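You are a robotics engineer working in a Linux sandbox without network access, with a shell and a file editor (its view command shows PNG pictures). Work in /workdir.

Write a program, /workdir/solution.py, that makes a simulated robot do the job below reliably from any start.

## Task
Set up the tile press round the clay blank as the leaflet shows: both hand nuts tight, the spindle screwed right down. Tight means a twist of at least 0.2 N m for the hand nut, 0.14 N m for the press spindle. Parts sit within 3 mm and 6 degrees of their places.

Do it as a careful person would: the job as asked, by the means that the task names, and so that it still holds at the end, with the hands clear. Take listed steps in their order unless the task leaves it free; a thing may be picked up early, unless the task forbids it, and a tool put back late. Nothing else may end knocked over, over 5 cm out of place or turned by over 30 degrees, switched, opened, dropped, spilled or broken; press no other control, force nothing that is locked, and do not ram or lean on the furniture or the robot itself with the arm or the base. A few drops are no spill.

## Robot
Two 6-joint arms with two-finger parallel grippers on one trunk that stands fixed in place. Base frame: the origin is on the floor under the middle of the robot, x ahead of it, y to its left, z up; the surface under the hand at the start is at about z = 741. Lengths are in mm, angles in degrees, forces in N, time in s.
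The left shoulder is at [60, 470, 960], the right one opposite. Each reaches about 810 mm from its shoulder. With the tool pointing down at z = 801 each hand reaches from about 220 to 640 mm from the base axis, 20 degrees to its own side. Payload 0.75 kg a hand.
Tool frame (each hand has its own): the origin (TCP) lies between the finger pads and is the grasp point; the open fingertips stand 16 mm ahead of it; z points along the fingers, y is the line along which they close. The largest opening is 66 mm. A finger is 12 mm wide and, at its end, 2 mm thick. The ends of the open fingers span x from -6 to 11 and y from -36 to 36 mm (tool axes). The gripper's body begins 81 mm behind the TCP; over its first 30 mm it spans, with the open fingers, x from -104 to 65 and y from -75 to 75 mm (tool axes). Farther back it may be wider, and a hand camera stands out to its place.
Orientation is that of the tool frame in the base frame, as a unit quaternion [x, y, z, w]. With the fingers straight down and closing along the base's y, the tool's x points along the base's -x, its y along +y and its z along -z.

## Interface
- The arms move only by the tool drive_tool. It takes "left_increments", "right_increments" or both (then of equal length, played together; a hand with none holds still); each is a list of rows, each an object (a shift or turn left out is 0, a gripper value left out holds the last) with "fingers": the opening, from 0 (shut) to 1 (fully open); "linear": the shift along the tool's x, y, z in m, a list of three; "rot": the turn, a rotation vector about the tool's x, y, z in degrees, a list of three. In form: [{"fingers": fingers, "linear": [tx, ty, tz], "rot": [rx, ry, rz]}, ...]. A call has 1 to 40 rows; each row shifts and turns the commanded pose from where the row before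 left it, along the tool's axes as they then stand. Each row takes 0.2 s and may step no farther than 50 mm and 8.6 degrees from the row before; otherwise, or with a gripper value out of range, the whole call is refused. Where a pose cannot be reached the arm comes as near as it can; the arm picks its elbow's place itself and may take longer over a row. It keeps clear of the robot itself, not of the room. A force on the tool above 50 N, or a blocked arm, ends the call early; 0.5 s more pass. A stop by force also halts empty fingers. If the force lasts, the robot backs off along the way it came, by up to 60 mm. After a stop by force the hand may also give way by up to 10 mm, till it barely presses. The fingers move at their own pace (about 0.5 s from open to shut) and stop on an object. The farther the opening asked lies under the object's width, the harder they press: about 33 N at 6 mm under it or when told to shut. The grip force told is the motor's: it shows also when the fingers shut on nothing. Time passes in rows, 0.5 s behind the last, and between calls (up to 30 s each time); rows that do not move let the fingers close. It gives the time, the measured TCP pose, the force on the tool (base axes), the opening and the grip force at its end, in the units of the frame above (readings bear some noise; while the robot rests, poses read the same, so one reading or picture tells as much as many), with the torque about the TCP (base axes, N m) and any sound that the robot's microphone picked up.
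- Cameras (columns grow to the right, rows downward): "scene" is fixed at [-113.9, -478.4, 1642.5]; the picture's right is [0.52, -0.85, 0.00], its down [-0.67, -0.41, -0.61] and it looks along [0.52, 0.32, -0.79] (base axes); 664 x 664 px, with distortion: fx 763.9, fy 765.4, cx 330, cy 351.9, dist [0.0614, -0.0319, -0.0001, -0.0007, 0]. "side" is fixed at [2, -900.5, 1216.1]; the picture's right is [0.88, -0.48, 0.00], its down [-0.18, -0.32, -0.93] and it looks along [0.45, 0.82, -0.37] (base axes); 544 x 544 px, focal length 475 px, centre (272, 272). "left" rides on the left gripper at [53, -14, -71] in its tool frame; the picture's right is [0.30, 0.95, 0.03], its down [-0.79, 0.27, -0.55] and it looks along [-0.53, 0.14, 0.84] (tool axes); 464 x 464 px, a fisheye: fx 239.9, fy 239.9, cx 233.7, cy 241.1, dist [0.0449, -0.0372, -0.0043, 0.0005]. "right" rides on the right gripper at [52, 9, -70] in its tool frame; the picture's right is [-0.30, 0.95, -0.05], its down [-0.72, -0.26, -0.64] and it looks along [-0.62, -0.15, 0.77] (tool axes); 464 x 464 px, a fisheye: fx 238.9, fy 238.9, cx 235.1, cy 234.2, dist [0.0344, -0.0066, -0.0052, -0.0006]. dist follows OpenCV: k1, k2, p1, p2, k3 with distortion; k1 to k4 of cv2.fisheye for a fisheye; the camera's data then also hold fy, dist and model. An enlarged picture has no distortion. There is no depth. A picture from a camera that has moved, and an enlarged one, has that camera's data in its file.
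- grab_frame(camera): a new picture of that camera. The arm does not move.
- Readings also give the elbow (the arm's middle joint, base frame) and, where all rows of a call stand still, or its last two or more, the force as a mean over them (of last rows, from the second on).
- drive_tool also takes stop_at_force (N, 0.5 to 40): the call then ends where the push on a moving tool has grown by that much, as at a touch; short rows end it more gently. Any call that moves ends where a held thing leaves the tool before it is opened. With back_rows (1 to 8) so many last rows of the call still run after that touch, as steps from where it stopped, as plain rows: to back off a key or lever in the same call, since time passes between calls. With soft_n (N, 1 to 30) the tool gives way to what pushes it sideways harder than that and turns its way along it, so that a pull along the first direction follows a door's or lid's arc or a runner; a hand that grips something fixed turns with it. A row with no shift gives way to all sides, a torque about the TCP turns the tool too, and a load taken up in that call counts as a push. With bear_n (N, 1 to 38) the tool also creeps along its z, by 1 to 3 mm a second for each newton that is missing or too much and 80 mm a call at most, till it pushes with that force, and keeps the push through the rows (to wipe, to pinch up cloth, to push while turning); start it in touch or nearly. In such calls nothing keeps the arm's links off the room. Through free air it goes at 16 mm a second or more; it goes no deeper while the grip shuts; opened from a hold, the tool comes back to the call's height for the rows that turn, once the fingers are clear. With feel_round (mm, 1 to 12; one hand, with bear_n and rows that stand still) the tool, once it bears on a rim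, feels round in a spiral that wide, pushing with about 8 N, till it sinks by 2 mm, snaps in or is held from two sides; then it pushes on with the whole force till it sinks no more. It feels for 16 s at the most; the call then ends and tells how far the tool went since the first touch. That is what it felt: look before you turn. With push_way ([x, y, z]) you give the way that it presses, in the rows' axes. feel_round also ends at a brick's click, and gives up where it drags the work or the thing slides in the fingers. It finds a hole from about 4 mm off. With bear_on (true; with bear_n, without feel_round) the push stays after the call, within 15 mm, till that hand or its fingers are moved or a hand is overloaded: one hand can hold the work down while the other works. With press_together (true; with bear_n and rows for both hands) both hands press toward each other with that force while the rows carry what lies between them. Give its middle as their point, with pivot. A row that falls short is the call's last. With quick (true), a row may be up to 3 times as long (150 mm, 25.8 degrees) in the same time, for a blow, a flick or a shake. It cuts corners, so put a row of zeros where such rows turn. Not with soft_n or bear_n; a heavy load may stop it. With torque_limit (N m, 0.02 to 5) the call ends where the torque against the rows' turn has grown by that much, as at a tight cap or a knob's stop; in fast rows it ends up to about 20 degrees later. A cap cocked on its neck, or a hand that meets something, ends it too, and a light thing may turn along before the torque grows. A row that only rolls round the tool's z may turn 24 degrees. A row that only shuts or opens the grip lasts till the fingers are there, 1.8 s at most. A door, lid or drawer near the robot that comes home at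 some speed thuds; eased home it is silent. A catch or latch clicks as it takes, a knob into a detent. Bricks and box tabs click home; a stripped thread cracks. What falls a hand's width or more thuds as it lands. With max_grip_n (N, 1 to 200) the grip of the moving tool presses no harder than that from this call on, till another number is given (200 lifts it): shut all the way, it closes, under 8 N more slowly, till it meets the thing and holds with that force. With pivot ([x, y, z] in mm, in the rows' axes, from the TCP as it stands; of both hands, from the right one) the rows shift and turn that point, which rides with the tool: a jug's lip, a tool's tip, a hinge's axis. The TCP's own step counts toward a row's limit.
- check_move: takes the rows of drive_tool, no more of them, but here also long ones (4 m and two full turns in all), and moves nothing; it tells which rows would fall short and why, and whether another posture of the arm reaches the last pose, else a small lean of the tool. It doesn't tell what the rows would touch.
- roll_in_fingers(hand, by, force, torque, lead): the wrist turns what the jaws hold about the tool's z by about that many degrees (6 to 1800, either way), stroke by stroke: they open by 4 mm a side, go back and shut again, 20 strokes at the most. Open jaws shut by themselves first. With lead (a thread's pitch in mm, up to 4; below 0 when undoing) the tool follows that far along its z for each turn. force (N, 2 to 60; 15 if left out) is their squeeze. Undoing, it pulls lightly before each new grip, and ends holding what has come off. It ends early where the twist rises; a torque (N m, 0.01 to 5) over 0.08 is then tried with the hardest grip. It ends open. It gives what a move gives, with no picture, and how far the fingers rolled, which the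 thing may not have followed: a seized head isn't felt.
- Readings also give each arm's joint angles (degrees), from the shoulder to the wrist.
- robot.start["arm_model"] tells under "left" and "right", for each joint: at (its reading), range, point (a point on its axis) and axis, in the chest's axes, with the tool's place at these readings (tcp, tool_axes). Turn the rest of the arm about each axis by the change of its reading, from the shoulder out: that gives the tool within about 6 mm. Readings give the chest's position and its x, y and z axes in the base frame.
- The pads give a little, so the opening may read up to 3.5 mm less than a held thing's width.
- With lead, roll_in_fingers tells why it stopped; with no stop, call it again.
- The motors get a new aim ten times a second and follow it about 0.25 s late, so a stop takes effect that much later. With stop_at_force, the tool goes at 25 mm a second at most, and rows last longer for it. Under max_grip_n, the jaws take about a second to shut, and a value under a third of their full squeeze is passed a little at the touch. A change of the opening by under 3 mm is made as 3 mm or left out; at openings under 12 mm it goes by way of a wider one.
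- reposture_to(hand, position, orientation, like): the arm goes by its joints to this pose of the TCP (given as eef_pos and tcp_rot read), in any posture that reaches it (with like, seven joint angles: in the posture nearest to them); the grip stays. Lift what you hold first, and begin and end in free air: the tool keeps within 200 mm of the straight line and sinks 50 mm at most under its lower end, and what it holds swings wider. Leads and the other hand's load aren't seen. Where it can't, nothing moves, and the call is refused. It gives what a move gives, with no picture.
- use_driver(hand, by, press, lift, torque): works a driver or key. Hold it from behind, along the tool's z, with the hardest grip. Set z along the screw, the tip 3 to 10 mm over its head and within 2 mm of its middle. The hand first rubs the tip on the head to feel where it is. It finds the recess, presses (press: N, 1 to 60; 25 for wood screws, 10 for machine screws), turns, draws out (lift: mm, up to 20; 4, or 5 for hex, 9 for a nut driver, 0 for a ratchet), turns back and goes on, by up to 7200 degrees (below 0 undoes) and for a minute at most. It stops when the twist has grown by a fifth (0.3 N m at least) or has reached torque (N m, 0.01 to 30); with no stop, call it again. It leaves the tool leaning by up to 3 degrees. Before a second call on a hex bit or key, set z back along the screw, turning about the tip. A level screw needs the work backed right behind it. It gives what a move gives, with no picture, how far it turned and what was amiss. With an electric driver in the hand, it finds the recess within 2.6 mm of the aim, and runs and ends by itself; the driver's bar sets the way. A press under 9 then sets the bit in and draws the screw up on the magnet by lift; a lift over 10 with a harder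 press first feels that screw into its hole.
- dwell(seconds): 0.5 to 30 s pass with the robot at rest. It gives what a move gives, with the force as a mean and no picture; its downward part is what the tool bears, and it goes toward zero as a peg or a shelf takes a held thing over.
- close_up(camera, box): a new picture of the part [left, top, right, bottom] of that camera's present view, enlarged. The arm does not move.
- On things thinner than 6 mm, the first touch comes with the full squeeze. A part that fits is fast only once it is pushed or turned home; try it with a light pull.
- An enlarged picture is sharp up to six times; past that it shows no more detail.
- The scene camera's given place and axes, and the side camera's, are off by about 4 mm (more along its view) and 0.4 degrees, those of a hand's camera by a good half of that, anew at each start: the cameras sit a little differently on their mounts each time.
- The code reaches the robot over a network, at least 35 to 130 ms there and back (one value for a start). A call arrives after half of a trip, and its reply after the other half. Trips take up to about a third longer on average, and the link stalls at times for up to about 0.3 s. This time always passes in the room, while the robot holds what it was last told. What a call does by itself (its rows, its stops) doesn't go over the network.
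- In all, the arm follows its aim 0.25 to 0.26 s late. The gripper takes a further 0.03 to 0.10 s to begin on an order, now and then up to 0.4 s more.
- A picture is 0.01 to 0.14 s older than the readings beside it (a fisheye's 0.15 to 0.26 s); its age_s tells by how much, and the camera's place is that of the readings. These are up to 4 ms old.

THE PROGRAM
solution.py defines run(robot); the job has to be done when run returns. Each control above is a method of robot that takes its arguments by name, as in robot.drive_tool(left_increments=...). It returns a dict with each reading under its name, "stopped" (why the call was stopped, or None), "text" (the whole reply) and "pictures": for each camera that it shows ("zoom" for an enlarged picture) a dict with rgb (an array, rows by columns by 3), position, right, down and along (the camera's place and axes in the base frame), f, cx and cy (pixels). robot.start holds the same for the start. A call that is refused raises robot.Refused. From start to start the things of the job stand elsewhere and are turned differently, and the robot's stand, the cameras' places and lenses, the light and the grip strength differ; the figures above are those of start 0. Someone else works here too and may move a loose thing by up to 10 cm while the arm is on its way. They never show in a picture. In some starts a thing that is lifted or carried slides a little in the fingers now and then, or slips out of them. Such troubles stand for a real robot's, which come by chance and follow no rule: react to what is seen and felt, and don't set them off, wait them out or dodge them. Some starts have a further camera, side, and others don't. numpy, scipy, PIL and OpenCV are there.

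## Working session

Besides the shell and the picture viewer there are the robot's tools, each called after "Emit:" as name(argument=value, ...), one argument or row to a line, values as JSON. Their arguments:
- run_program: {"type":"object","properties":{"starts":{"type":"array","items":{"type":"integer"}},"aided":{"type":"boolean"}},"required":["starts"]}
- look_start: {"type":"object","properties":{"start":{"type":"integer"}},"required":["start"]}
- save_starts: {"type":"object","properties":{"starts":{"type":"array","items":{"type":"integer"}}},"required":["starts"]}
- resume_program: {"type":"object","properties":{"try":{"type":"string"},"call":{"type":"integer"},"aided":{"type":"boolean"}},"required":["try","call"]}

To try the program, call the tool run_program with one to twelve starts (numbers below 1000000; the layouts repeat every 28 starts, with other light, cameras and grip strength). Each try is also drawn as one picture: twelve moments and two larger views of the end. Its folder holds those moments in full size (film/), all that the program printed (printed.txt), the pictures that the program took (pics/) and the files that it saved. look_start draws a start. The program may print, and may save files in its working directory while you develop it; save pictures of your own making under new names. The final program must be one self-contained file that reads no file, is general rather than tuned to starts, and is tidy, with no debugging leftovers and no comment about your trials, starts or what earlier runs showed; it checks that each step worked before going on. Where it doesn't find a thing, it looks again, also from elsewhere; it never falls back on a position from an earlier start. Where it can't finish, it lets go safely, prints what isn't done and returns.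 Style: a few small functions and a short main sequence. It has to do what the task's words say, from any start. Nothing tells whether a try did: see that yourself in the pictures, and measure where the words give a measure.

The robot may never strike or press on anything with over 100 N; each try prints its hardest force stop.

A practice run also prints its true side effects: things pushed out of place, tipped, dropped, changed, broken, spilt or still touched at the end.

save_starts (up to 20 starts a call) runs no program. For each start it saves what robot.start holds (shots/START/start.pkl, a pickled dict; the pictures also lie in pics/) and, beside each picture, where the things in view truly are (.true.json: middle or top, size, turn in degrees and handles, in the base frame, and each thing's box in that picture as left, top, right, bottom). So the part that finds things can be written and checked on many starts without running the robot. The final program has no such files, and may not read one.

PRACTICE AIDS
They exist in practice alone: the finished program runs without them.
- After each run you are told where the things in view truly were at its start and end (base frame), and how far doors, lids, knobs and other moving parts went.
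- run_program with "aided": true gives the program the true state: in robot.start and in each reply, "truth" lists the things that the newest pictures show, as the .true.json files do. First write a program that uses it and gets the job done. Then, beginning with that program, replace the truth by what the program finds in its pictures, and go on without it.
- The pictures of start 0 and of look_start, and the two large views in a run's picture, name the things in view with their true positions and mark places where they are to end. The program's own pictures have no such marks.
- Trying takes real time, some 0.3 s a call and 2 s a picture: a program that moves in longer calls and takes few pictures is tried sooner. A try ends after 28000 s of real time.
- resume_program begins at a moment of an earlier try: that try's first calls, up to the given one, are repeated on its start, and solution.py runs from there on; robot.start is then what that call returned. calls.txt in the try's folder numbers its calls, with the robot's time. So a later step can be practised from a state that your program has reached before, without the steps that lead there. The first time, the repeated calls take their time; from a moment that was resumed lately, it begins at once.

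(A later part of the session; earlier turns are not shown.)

View /tmp/m.png

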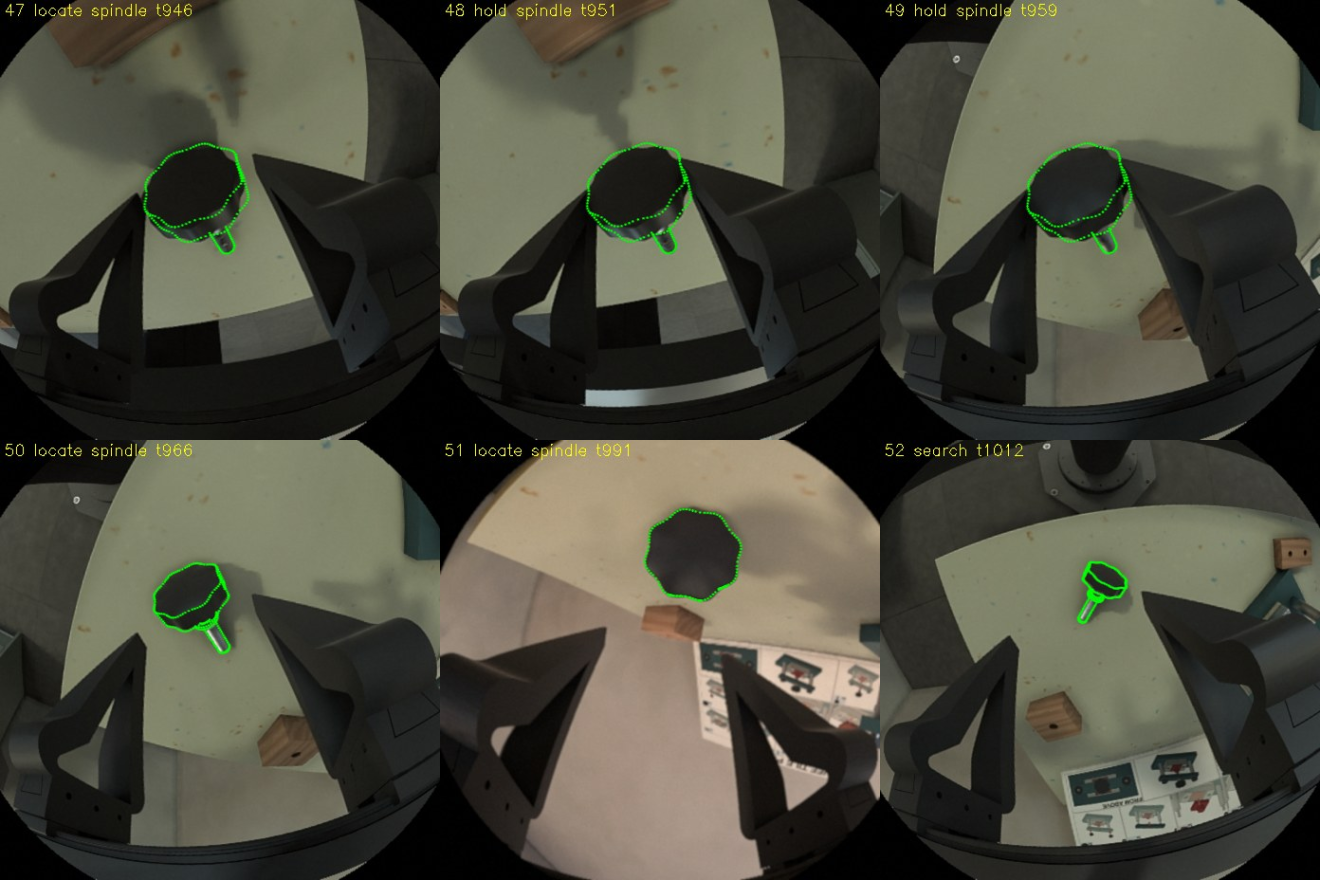

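```bash
cd /workdir && ls -la . src dev && wc -l src/*.py dev/*.py && cat dev/build.sh && cat src/10_geometry.py src/20_shapes.py
```

```text
.:
total 108
drwxr-xr-x  9 agent agent  4096 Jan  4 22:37 .
drwxr-xr-x 22 root  root   4096 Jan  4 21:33 ..
drwxr-xr-x  2 agent agent  4096 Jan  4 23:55 dev
drwxr-xr-x 14 agent agent  4096 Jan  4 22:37 old
drwxr-xr-x  2 agent agent  4096 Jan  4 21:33 pics
drwxr-xr-x 30 agent agent  4096 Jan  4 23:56 runs
drwxr-xr-x 36 agent agent  4096 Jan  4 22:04 shots
-rw-r--r--  1 agent agent 69605 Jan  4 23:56 solution.py
drwxr-xr-x  2 agent agent  4096 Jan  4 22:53 src
drwxr-xr-x  3 agent agent  4096 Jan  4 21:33 start0

dev:
total 100
drwxr-xr-x 2 agent agent 4096 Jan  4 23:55 .
drwxr-xr-x 9 agent agent 4096 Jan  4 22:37 ..
-rwxr-xr-x 1 agent agent  120 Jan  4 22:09 build.sh
-rw-r--r-- 1 agent agent 4641 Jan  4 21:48 exp_common.py
-rw-r--r-- 1 agent agent 4285 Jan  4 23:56 hooks.py
-rw-r--r-- 1 agent agent 1142 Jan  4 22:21 maps.py
-rw-r--r-- 1 agent agent 2857 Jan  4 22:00 models.py
-rw-r--r-- 1 agent agent  652 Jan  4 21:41 mont.py
-rw-r--r-- 1 agent agent 2848 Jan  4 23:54 off.py
-rw-r--r-- 1 agent agent  898 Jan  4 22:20 plot.py
-rw-r--r-- 1 agent agent  357 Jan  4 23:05 sm.py
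-rw-r--r-- 1 agent agent  942 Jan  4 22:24 t_cal.py
-rw-r--r-- 1 agent agent 1803 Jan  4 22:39 t_det.py
-rw-r--r-- 1 agent agent 1878 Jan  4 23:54 t_model.py
-rw-r--r-- 1 agent agent  667 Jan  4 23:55 t_model2.py
-rw-r--r-- 1 agent agent  775 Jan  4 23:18 t_rep.py
-rw-r--r-- 1 agent agent  923 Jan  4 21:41 tab.py
-rw-r--r-- 1 agent agent 1810 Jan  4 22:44 x_drag.py
-rw-r--r-- 1 agent agent 1074 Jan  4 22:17 x_fric.py
-rw-r--r-- 1 agent agent 1642 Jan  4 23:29 x_ins.py
-rw-r--r-- 1 agent agent 1588 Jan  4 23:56 x_nut.py
-rw-r--r-- 1 agent agent 2034 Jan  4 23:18 x_rep.py
-rw-r--r-- 1 agent agent 1352 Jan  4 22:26 x_survey.py

src:
total 92
drwxr-xr-x 2 agent agent  4096 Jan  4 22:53 .
drwxr-xr-x 9 agent agent  4096 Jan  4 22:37 ..
-rw-r--r-- 1 agent agent  2232 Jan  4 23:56 10_geometry.py
-rw-r--r-- 1 agent agent  4600 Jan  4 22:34 20_shapes.py
-rw-r--r-- 1 agent agent  7874 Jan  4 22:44 30_view.py
-rw-r--r-- 1 agent agent 10254 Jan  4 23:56 40_arm.py
-rw-r--r-- 1 agent agent  5908 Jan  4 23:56 45_parts.py
-rw-r--r-- 1 agent agent  5428 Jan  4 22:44 50_calibrate.py
-rw-r--r-- 1 agent agent  7389 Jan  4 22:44 60_detect.py
-rw-r--r-- 1 agent agent  8441 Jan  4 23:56 70_bench.py
-rw-r--r-- 1 agent agent  4539 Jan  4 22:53 75_plan.py
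-rw-r--r-- 1 agent agent  7067 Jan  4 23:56 80_handle.py
   78 src/10_geometry.py
  107 src/20_shapes.py
  142 src/30_view.py
  213 src/40_arm.py
   87 src/45_parts.py
  102 src/50_calibrate.py
  138 src/60_detect.py
  163 src/70_bench.py
   82 src/75_plan.py
  141 src/80_handle.py
   80 dev/exp_common.py
   54 dev/hooks.py
   15 dev/maps.py
   38 dev/models.py
   11 dev/mont.py
   44 dev/off.py
   13 dev/plot.py
    9 dev/sm.py
   16 dev/t_cal.py
   25 dev/t_det.py
   26 dev/t_model.py
   14 dev/t_model2.py
   12 dev/t_rep.py
   19 dev/tab.py
   25 dev/x_drag.py
   25 dev/x_fric.py
   25 dev/x_ins.py
   27 dev/x_nut.py
   35 dev/x_rep.py
   20 dev/x_survey.py
 1786 total
#!/bin/bash
cd /workdir; cat src/*.py "$@" > solution.py; python3 -c "import ast;ast.parse(open('solution.py').read())"
from contextlib import suppress
from itertools import product, repeat

import cv2
import numpy as np
from scipy.spatial import ConvexHull
from scipy.spatial.distance import cdist
from scipy.spatial.transform import Rotation

inv, norm = np.linalg.inv, np.linalg.norm
X, Y, Z = np.eye(3)
DEBUG = {}  #DEV


# ---------------------------------------------------------------- poses (4 x 4; mm and degrees)

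def pose(place=(0, 0, 0), axes=np.eye(3)):
    result = np.eye(4)
    result[:3, :3], result[:3, 3] = axes, place
    return result


def turn(vector):
    return cv2.Rodrigues(np.radians(np.asarray(vector, float)))[0]


def turn_vector(axes):
    return Rotation.from_matrix(axes[:3, :3]).as_rotvec(degrees=True)


def shift(x=0.0, y=0.0, z=0.0):
    return pose((x, y, z))


def spin(angle, axis=Z):
    return pose(axes=turn(axis * angle))


def apply(frame, points):
    return np.asarray(points) @ frame[:3, :3].T + frame[:3, 3]


def nudged(frame, step):
    """The frame shifted by step[:3] and turned about its own origin by step[3:6]."""
    return pose(frame[:3, 3] + step[:3], turn(step[3:6]) @ frame[:3, :3])


def gap(goal, frame):
    """The step that nudges the frame onto the goal."""
    return np.r_[goal[:3, 3] - frame[:3, 3], turn_vector(goal[:3, :3] @ frame[:3, :3].T)]


def between(start, goal, share):
    return nudged(start, gap(goal, start) * share)


def heading(vector):
    return np.degrees(np.arctan2(vector[1], vector[0]))


def tilt(frame):
    return np.degrees(np.arccos(np.clip(frame[2, 2], -1, 1)))


def levelled(frame):
    """The pose set upright, where it is nearly so."""
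    return pose(frame[:3, 3]) @ spin(heading(frame[:3, 0])) if tilt(frame) < 6 else frame


def unit(vectors):
    return vectors / (norm(vectors, axis=-1, keepdims=True) + 1e-12)
LOGFILE = []  #DEV
def log(*words):  #DEV
    np.set_printoptions(suppress=True, linewidth=200, precision=2)  #DEV
    words = [round(float(w), 2) if isinstance(w, (float, np.floating)) else w for w in words]  #DEV
    print(int(DEBUG["t"]()) if "t" in DEBUG else "", *words, file=LOGFILE[0] if LOGFILE else None, flush=True)  #DEV
def snap(tag, view, *groups):  #DEV
    DEBUG.get("snap", lambda *a: None)(tag, view, *groups)  #DEV


# ---------------------------------------------------------------- shapes

BEVEL = 0.3


def ring(radius, x=0.0, corners=32):
    angles = (np.arange(corners) + 0.5) * 2 * np.pi / corners
    return np.c_[x + radius * np.cos(angles), radius * np.sin(angles)]


def rect(length, width, x=0.0, y=0.0):
    return np.array([[1, 1], [-1, 1], [-1, -1], [1, -1]]) * [length / 2, width / 2] + [x, y]


def box(xs, ys, zs):
    return np.array([[x, y, z] for x in xs for y in ys for z in zs], float)


def at_height(outline, z):
    return np.c_[outline, np.full(len(outline), float(z))]


def hull(points):
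    """A convex solid, as rows of outward normal and offset."""
    return np.unique(ConvexHull(points).equations.round(4), axis=0)


def prism(outline, low, high):
    outline = outline[::2] if len(outline) > 16 else outline
    return np.r_[at_height(outline, low), at_height(outline, high)]


def skin(corners, spacing):
    """Points spread over the surface of the convex solid with these corners."""
    shares = np.array([[a, b, 24 - a - b] for a in range(25) for b in range(25 - a)]) / 24
    points = (shares @ corners[ConvexHull(corners).simplices]).reshape(-1, 3)
    return np.r_[corners, points[np.unique((points / spacing).round(), axis=0, return_index=True)[1]]]


def placed(solids, frame):
    back = inv(frame)
    return [planes @ back for planes in solids]


def distance(points, solids):
    """Roughly how far each point is outside the nearest solid."""
    return np.min([(points @ s[:, :3].T + s[:, 3]).max(1) for s in solids] + [np.full(len(points), 1e3)], 0)


def hidden(points, eye, solids, inset=0.4):
    """Which points the solids hide from the eye."""
    result = np.zeros(len(points), bool)
    for planes in solids:
        near = points @ planes[:, :3].T + planes[:, 3] + inset
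        far = planes[:, :3] @ eye + planes[:, 3] + inset
        cross = near / (near - far + 1e-9)
        enter = np.where(near > 0, np.where(far > 0, 2, cross), 0).max(1)
        leave = np.where((near <= 0) & (far > 0), cross, 1).min(1)
        result |= enter < leave
    return result


def edge_samples(start, end, face_a, face_b, smooth=False, weight=1.0):
    """Points on an edge: place, direction, both faces' normals, whether it's on a curved wall, weight."""
    length = norm(end - start)
    count = max(1, int(round(min(length / 2, 2.5 * np.sqrt(length)))))
    points = start + np.outer((np.arange(count) + 0.5) / count, end - start)
    return np.c_[points, np.tile(np.r_[(end - start) / length, face_a, face_b, smooth, weight], (count, 1))]


def prism_edges(outline, low, high):
    foot, top = at_height(outline, low + BEVEL), at_height(outline, high - BEVEL)
    walls = unit(np.cross(top - np.roll(top, 1, 0), Z))
    for i, wall in enumerate(walls):
        yield edge_samples(top[i - 1], top[i], Z, wall)
        yield edge_samples(foot[i - 1], foot[i], -Z, wall, weight=0.6)
        yield edge_samples(foot[i - 1], top[i - 1], walls[i - 1], wall, smooth=len(outline) > 8)


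def mark_edges(outline, z):
    points = at_height(outline, z)
    return [edge_samples(points[i - 1], points[i], Z, Z) for i in range(len(points))]


class Shape:
    """Upright prisms (outline, low, high) with marks (outline, height) such as holes on their tops.
    Where a prism is hollow or not convex, walls gives the convex prisms that stand in for them all."""

    def __init__(self, scale, prisms, marks=(), walls=None):
        prisms, marks, walls = ([[scale * term for term in item] for item in items] for items in (prisms, marks, walls or prisms))
        self.edges = np.vstack([e for p in prisms for e in prism_edges(*p)] + [e for m in marks for e in mark_edges(*m)])
        self.pieces = [prism(*wall) for wall in walls]
        self.solids = [hull(piece) for piece in self.pieces]
        self.points = np.vstack([skin(piece, 10) for piece in self.pieces])
        self.middle = Z * self.points[:, 2].max() / 2

    def visible(self, frame, eye, blockers=()):
        """Places, directions and weights of the edge points that the eye sees."""
        local = apply(inv(frame), eye)
        sight = unit(local - self.edges[:, :3])
        front_a, front_b = (sight * self.edges[:, 6:9]).sum(1) > 0, (sight * self.edges[:, 9:12]).sum(1) > 0
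        edges = self.edges[np.where(self.edges[:, 12] > 0, front_a != front_b, front_a | front_b)]
        edges = edges[~hidden(edges[:, :3], local, self.solids)]
        edges = edges[~hidden(apply(frame, edges[:, :3]), eye, blockers)]
        return apply(frame, edges[:, :3]), edges[:, 3:6] @ frame[:3, :3].T, edges[:, 13]
```

```bash
cd /workdir && cat src/30_view.py src/40_arm.py
```

```text
# ---------------------------------------------------------------- pictures

def camera_pose(picture):
    axes = np.array([picture["right"], picture["down"], picture["along"]]).T
    return pose(picture["position"], Rotation.from_matrix(axes).as_matrix())


class View:
    """A picture from a hand's camera, with the state of the arm that took it."""

    def __init__(self, arm, picture):
        self.arm, self.joints, self.opening = arm, arm.joints(), float(arm.value("opening"))
        self.frame = arm.tool() @ arm.mount
        self.rgb, self.size = picture["rgb"], len(picture["rgb"])
        self.focal = np.array([picture["f"], picture.get("fy", picture["f"])])
        self.centre = np.array([picture["cx"], picture["cy"]])
        self.fisheye = picture["dist"] if picture.get("model") == "fisheye" else None
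        self.slopes = {}

    @property
    def eye(self):
        return self.frame[:3, 3]

    @property
    def tool(self):
        return self.frame @ inv(self.arm.mount)

    def fingers(self):
        return [s for side in JAWS for s in placed(JAWS[side], self.tool @ shift(y=side * self.opening / 2))]

    def project(self, points):
        local = (np.atleast_2d(points) - self.eye) @ self.frame[:3, :3]
        gain = 1 / np.maximum(local[..., 2], 1e-3)
        if self.fisheye is not None:
            off = np.hypot(local[..., 0], local[..., 1]) + 1e-9
            angle = np.arctan2(off, local[..., 2])
            gain = angle * np.polyval([*self.fisheye[::-1], 1], np.minimum(angle, 1.2) ** 2) / off
        return local[..., :2] * gain[..., None] * self.focal + self.centre - 0.5

    def contains(self, pixels, border=3):
        inside = np.all((pixels > border) & (pixels < self.size - 1 - border), -1)
        return inside if self.fisheye is None else inside & (norm(pixels - self.centre, axis=-1) < 0.52 * self.size)

    def pixels_per_mm(self, point):
        return self.focal[0] / norm(point - self.eye)

    def open_area(self):
        """The pixels that the fingers leave free."""
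        mask = np.ones((self.size, self.size), np.uint8)
        for piece in self.arm.hand(self.opening)[:4]:
            points = apply(self.tool, np.linspace(piece[:, None], piece, 7).reshape(-1, 3))
            cv2.fillConvexPoly(mask, cv2.convexHull(np.clip(self.project(points), -9999, 9999).astype(np.int32)), 0)
        return cv2.erode(mask, np.ones((11, 11)))

    def colours(self, grid):
        """The colours at a grid of points, and which of them are in sight."""
        pixels = self.project(grid).astype(np.float32)
        seen = self.contains(pixels) & (cv2.remap(self.open_area(), pixels, None, cv2.INTER_NEAREST) > 0)
        return cv2.remap(self.rgb, pixels, None, cv2.INTER_CUBIC), seen & (pixels[..., 1] < 0.8 * self.size)

    def slope(self, blur):
        """Colour gradients along columns and rows, in units of the picture's grain."""
        if blur not in self.slopes:
            image = np.log(cv2.GaussianBlur(self.rgb.astype(np.float32), (0, 0), blur) + 40)
            pair = [cv2.Sobel(image, cv2.CV_32F, *way) / 8 for way in ((1, 0), (0, 1))]
            grain = 1.5 * np.median(norm(pair[0][::3, ::3], axis=2)) + 0.004 / blur
            self.slopes[blur] = [part / grain for part in pair]
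        return self.slopes[blur]

    def contrast(self, pixels, normals, blur):
        """Edge strength across the normals at rows of pixels."""
        grid = pixels.astype(np.float32)
        across, down = (cv2.remap(part, grid, None, cv2.INTER_LINEAR) for part in self.slope(blur))
        a, b = normals[:, :1, None].astype(np.float32), normals[:, 1:, None].astype(np.float32)
        crossing, along = norm(across * a + down * b, axis=2), norm(down * a - across * b, axis=2)
        return np.maximum(crossing - 1.2 * along, 0)

    def outline(self, shape, frame, blockers):
        """Visible edge points of a shape: places, pixels, normals in the picture and weights."""
        points, ways, weights = shape.visible(frame, self.eye, [*blockers, *self.fingers()])
        pixels = self.project(points)
        normals = unit(self.project(points + 0.2 * ways) - pixels)[:, ::-1] * [1, -1]
        keep = self.contains(pixels)
        return points[keep], pixels[keep], normals[keep], weights[keep]


def edge_offsets(view, pixels, normals, reach):
    """For each outline point the way to the likeliest edge along its normal, and that edge's clearness."""
    blur = 1.0 if reach < 8 else 1.6
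    steps = np.arange(-np.ceil(reach) - 1, np.ceil(reach) + 2)
    profile = view.contrast(pixels[:, None] + steps[:, None] * normals[:, None], normals, blur)
    before, middle, after = profile[:, :-2], profile[:, 1:-1], profile[:, 2:]
    clear = np.where((middle >= before) & (middle > after), middle ** 2 / (middle ** 2 + 6), 0)
    best = np.arange(len(pixels)), np.argmax(clear * np.exp(-1.5 * (steps[1:-1] / reach) ** 2), 1)
    peak = 0.5 * (after - before)[best] / np.maximum((2 * middle - before - after)[best], 1e-6)
    return steps[1:-1][best[1]] + np.clip(peak, -0.5, 0.5), clear[best]


def edge_equations(view, shape, frame, blockers, pivot, reach):
    """Normal equations for the nudge about the pivot that lays the shape on the picture's edges."""
    points, pixels, normals, weights = view.outline(shape, frame, blockers)
    if len(points) < 8:
        return np.zeros((6, 6)), np.zeros(6), np.zeros(2)
    offsets, clear = edge_offsets(view, pixels, normals, reach)
    rates = np.stack([((view.project(points + 0.1 * way) - pixels) * normals).sum(1) * 10 for way in (X, Y, Z)], 1)
    rates = np.c_[rates, np.radians(np.cross(points - pivot, rates))]
    trust = weights * clear / (1 + (offsets / (0.35 * reach)) ** 2) ** 2
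    weighted = rates.T * trust / (0.5 * reach) ** 2
    return weighted @ rates, weighted @ offsets, np.array([(weights * clear * (abs(offsets) < 2)).sum(), weights.sum()])


def fit(views, members, frame, slack, reach, blockers=(), axes=np.eye(3)):
    """Fits a rigid group of (shape, pose in the group) to the views. Gives its pose and the share of edges found.
    Slack tells how far it may shift along and turn about the axes, reach how far off its edges are sought."""
    basis = np.kron(np.eye(2), axes)
    start, stiffness = frame, basis / np.square(slack, dtype=float) @ basis.T
    widest = np.clip(reach * views[0].pixels_per_mm(frame[:3, 3]), 4, 40)
    for band in np.r_[np.geomspace(widest, 3, 2 + int(1.5 * np.log(widest))), 3]:
        solids = [placed(shape.solids, frame @ local) for shape, local in members]
        terms = [edge_equations(view, shape, frame @ local, sum(solids[:i] + solids[i + 1:], list(blockers)),
                                frame[:3, 3], band) for view in views for i, (shape, local) in enumerate(members)]
        matrix, vector, (found, total) = (sum(term) for term in zip(*terms))
        frame = nudged(frame, np.linalg.solve(matrix + stiffness, vector + stiffness @ gap(start, frame)))
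    return frame, found / (total + 10)


def edges_met(view, shape, frame, shifts, blockers):
    """For each shift of the shape, the share of its outline that lies on edges of the picture."""
    points, _, normals, weights = (values[::len(values) // 120 + 1] for values in view.outline(shape, frame, blockers))
    if len(points) < 8:
        return np.zeros(len(shifts))
    contrast = view.contrast(view.project(points[:, None] + shifts), normals, 1.6)
    return weights @ (contrast ** 2 / (contrast ** 2 + 20)) / (weights.sum() + 10)


def slide(views, shape, frames, shifts, blockers=()):
    """Of these poses, each tried with all these shifts, the one at which the shape meets the most edges."""
    scores = np.array([sum(edges_met(view, shape, frame, shifts, blockers) for view in views) for frame in frames])
    k, i = np.unravel_index(scores.argmax(), scores.shape)
    return pose(shifts[i]) @ frames[k]


# ---------------------------------------------------------------- arms

UPPER_ARM, FOREARM, HAND = np.array([59.55, 0, 300]), 300.0, 199.7
LOW_STOP = np.array([-175, -104, 22, -175, 8, -175]) + 2.0
HIGH_STOP = np.array([175, 70, 178, 175, 126, 175]) - 2.0
DOWN = spin(180, Y)
TIP = shift(4.4, 0, 16.3)
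WIDE_OPEN = 66.0
FINGER = np.r_[box((-0.4, 9.2), (0, 1.8), [16.4]), box((-19.6, 19.6), (5.4, 22), [-38])]
JAW = [FINGER, box((-24, 25), (6, 23), (-38, -81))]
JAWS = {side: [hull(piece * [1, side, 1]) for piece in JAW] for side in (1, -1)}
PALM = [np.r_[box((-19, 19), (-75, 75), (-81, -105)), box((-33, 33), (-75, 75), (-92, -100))],
        box((-35, 28), (-30, 30), (-100, -225)), box((-108, -35), (-26, 26), (-96, -145))]


def forward(joints):
    """The tool's pose, from the shoulder."""
    upper = turn(Z * joints[0]) @ turn(Y * joints[1])
    lower = upper @ turn(Y * joints[2])
    axes = lower @ turn(Z * joints[3]) @ turn(Y * joints[4]) @ turn(Z * joints[5])
    return pose(upper @ UPPER_ARM + lower[:, 2] * FOREARM + axes[:, 2] * HAND, axes)


def backward(frames):
    """The joint angles for tool poses given from the shoulder, whatever their stops."""
    wrist, upper = frames[..., :3, 3] - frames[..., :3, 2] * HAND, norm(UPPER_ARM)
    span = np.clip(norm(wrist, axis=-1), 10, upper + FOREARM - 1e-3)
    crank, waist = np.arctan2(UPPER_ARM[0], UPPER_ARM[2]), np.arctan2(wrist[..., 1], wrist[..., 0])
    lift = np.arccos(unit(wrist)[..., 2]) - np.arccos((upper ** 2 + span ** 2 - FOREARM ** 2) / (2 * upper * span))
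    bend = np.arccos((span ** 2 - upper ** 2 - FOREARM ** 2) / (2 * upper * FOREARM))
    axes = Rotation.from_euler("YZ", -np.stack([lift + bend, waist], -1)).as_matrix() @ frames[..., :3, :3]
    return np.degrees(np.stack([waist, lift - crank, bend + crank, np.arctan2(axes[..., 1, 2], axes[..., 0, 2]),
                                np.arccos(np.clip(axes[..., 2, 2], -1, 1)),
                                np.arctan2(axes[..., 2, 1], -axes[..., 2, 0])], -1))


def rows_between(start, goal):
    """Rows of drive_tool that lead from one commanded pose to another."""
    step = gap(goal, start)
    count = int(max(norm(step[:3]) / 48, norm(step[3:]) / 8.4)) + 1
    frames = [between(start, goal, k / count) for k in range(count + 1)]
    moves = [inv(a) @ b for a, b in zip(frames, frames[1:])]
    return [{"linear": (move[:3, 3] / 1000).tolist(), "rot": turn_vector(move).tolist()} for move in moves]


def straight(start, goal, pace):
    """The poses on a straight way at so many mm a row."""
    count = int(max(norm(gap(goal, start)[:3]) / pace, norm(gap(goal, start)[3:]) / 6)) + 1
    return [between(start, goal, k / count) for k in range(1, count + 1)]


def drag(joints, ways):
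    """By how much friction makes each joint's reading differ from its command, given the way it last went."""
    reach = norm(forward(joints)[:2, 3])
    return np.where(ways > 0, [-0.12, -0.4, -0.2, -0.1, -0.15, -0.12], [0.12, 0.0025 * reach, 0.3, 0.1, 0.15, 0.12])


class Trouble(Exception):
    """A step did not work."""


class Stopped(Trouble):
    """The robot ended a move early."""


class Lost(Exception):
    """The job cannot go on."""


class Arm:
    """One arm. Poses are true ones: the readings, corrected by trim (joints, shoulder's place, camera's turn)."""

    def __init__(self, robot, side):
        self.robot, self.side, self.reply, self.rested = robot, side, robot.start, False
        self.sign = 1 if side == "left" else -1
        self.shoulder = np.add(robot.start["chest position"], robot.start["arm_model"][side]["point"][1])
        self.lens = robot.start["pictures"][side]
        self.aim = self.reading()
        self.bracket = inv(self.aim) @ camera_pose(self.lens)
        self.trim, self.ways = np.zeros(12), np.ones(6)
        self.calibrated, self.load, self.hold = False, None, None

    @property
    def mount(self):
        """The camera's pose in the tool's frame."""
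        return pose(axes=turn(self.trim[9:])) @ self.bracket

    def value(self, name):
        return np.array(self.reply[f"{self.side}_{name}"])

    def reading(self):
        return pose(self.value("eef_pos"), Rotation.from_quat(self.value("tcp_rot")).as_matrix())

    def joints(self, read=None):
        return backward(pose(-self.shoulder) @ (self.reading() if read is None else read))

    def tool(self, joints=None):
        joints = self.joints() if joints is None else joints
        return pose(self.shoulder + self.trim[6:9]) @ forward(joints + self.trim[:6])

    def solve(self, frames):
        """The joint readings at which the tool has these poses."""
        return backward(pose(-self.shoulder - self.trim[6:9]) @ frames) - self.trim[:6]

    def leeway(self, frames):
        """How many degrees the joints stay off their stops at these poses."""
        joints = self.solve(frames)
        return np.minimum(joints + np.minimum(self.trim[:6], 0) - LOW_STOP, HIGH_STOP - joints).min(-1)

    def hand(self, opening):
        """The corners of the hand's convex pieces, in the tool's frame."""
        jaws = [(piece + Y * opening / 2) * [1, side, 1] for piece in JAW for side in (1, -1)]
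        return jaws + PALM + [apply(self.mount, box((-9, 9), (-9, 9), (-17, -1)))]

    def hand_points(self, opening):
        return np.vstack([skin(piece, 6 if k < 2 else 11) for k, piece in enumerate(self.hand(opening))])

    def send(self, rows, aim, **options):
        """Plays rows that end at the commanded pose aim."""
        self.rested = False
        for first in range(0, len(rows), 40):
            self.reply = self.robot.drive_tool(**{f"{self.side}_increments": rows[first:first + 40]}, **options)
            if self.reply["stopped"]:
                self.aim = self.reading()
                raise Stopped(f"the {self.side} arm was stopped: {self.reply['stopped']}")
        self.aim = aim
        DEBUG.get("trace", lambda *a: None)(self, rows)  #DEV

    def follow(self, frames, **options):
        """Goes through these poses, commanding each joint ahead by its lag."""
        rows, aim, joints = [], self.aim, self.joints()
        for frame in frames:
            before, joints = joints, self.solve(self.within_reach(frame))
            self.ways = np.where(abs(joints - before) > 0.05, np.sign(joints - before), self.ways)
            ahead = self.command(joints)
            rows, aim = rows + rows_between(aim, ahead), ahead
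        self.send(rows, aim, **options)

    def command(self, joints):
        return pose(self.shoulder) @ forward(joints - drag(joints, self.ways))

    def within_reach(self, frame):
        """The pose, drawn towards the shoulder as far as the arm's length needs."""
        inward = unit((self.shoulder - apply(frame, -Z * HAND)) * [1, 1, 0])
        for step in range(0, 100, 2):
            if self.leeway(pose(inward * step) @ frame) > -1.5:
                return pose(inward * step) @ frame
        raise Trouble(f"the {self.side} arm cannot reach {frame[:3, 3].round()}")

    def route(self, start, goal):
        """The poses on a way by the joints, one for each row."""
        ends = self.solve(start), self.solve(goal)
        frames = [self.tool(joints) for joints in np.linspace(*ends, 13)]
        rows = 12 * max(max(norm(gap(b, a)[:3]) / 36, norm(gap(b, a)[3:]) / 7.5) for a, b in zip(frames, frames[1:]))
        return [self.tool(joints) for joints in np.linspace(*ends, int(rows) + 2)]

    def go(self, frames, trust=1.0):
        """A move through free air, from which the arm learns how far it comes to rest off its command."""
        self.follow(frames)
        self.aim = between(self.aim, self.command(self.joints()), trust)

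    def line(self, goal, pace=15.0, **options):
        self.follow(straight(self.tool(), goal, pace), **options)

    def descent(self, goal, height):
        """A way straight down to a pose from at least this height: shorter moves stick and jump."""
        top = shift(z=max(height, self.tool()[2, 3] - goal[2, 3] - 6)) @ goal
        return straight(self.tool(), top, 10) + straight(top, goal, 4.5)

    def lower(self, goal, tolerance):
        """Comes down to a pose through free air, and does so again while the fingertips land too far off."""
        for _ in range(4):
            self.go(self.descent(goal, 12), 0.7)
            miss = gap(goal @ TIP, self.tool() @ TIP)
            log("   lower", miss)  #DEV
            if norm(miss[:3] * [1, 1, 0.5]) < tolerance:
                return

    def bear(self, force, **options):
        """Presses straight down with this force."""
        with suppress(Stopped):
            self.send([{}], self.aim, bear_n=force, push_way=(-self.tool()[2, :3]).tolist(), **options)
        self.aim = self.reading()

    def roll(self, angle, pace=22.5, **options):
        """Turns the hand about its own axis, clockwise as seen from the wrist. Tells whether it went all the way."""
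        count = int(np.ceil(abs(angle) / pace))
        with suppress(Stopped):
            self.send([{"rot": [0, 0, float(angle) / count]} for _ in range(count)], self.aim @ spin(angle), **options)
            return True
        return False

    def grip(self, opening, force=200):
        self.send([{"fingers": min(1.0, float(opening) / WIDE_OPEN)}], self.aim, max_grip_n=force)
        return float(self.value("opening"))

    def look(self, points=None):
        """A picture from the hand's camera: the whole of it, or the part round these points."""
        if not self.rested:
            self.reply, self.rested = self.robot.dwell(seconds=0.5), True
        if points is None:
            return View(self, self.robot.grab_frame(camera=self.side)["pictures"][self.side])
        wide = View(self, self.lens)
        pixels = np.clip(wide.project(points), 0, wide.size)
        half = int(np.clip(np.ptp(pixels, axis=0).max() / 2 + 1, wide.size / 11, wide.size / 2))
        x, y = (int(c) for c in np.clip((pixels.min(0) + pixels.max(0)) / 2, half, wide.size - half))
        reply = self.robot.close_up(camera=self.side, box=[x - half, y - half, x + half, y + half])
        return View(self, reply["pictures"]["zoom"])

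    def rest_pose(self):
        return self.tool(np.array([10.0 * self.sign, -30, 120, 0, 90, 0]))
```

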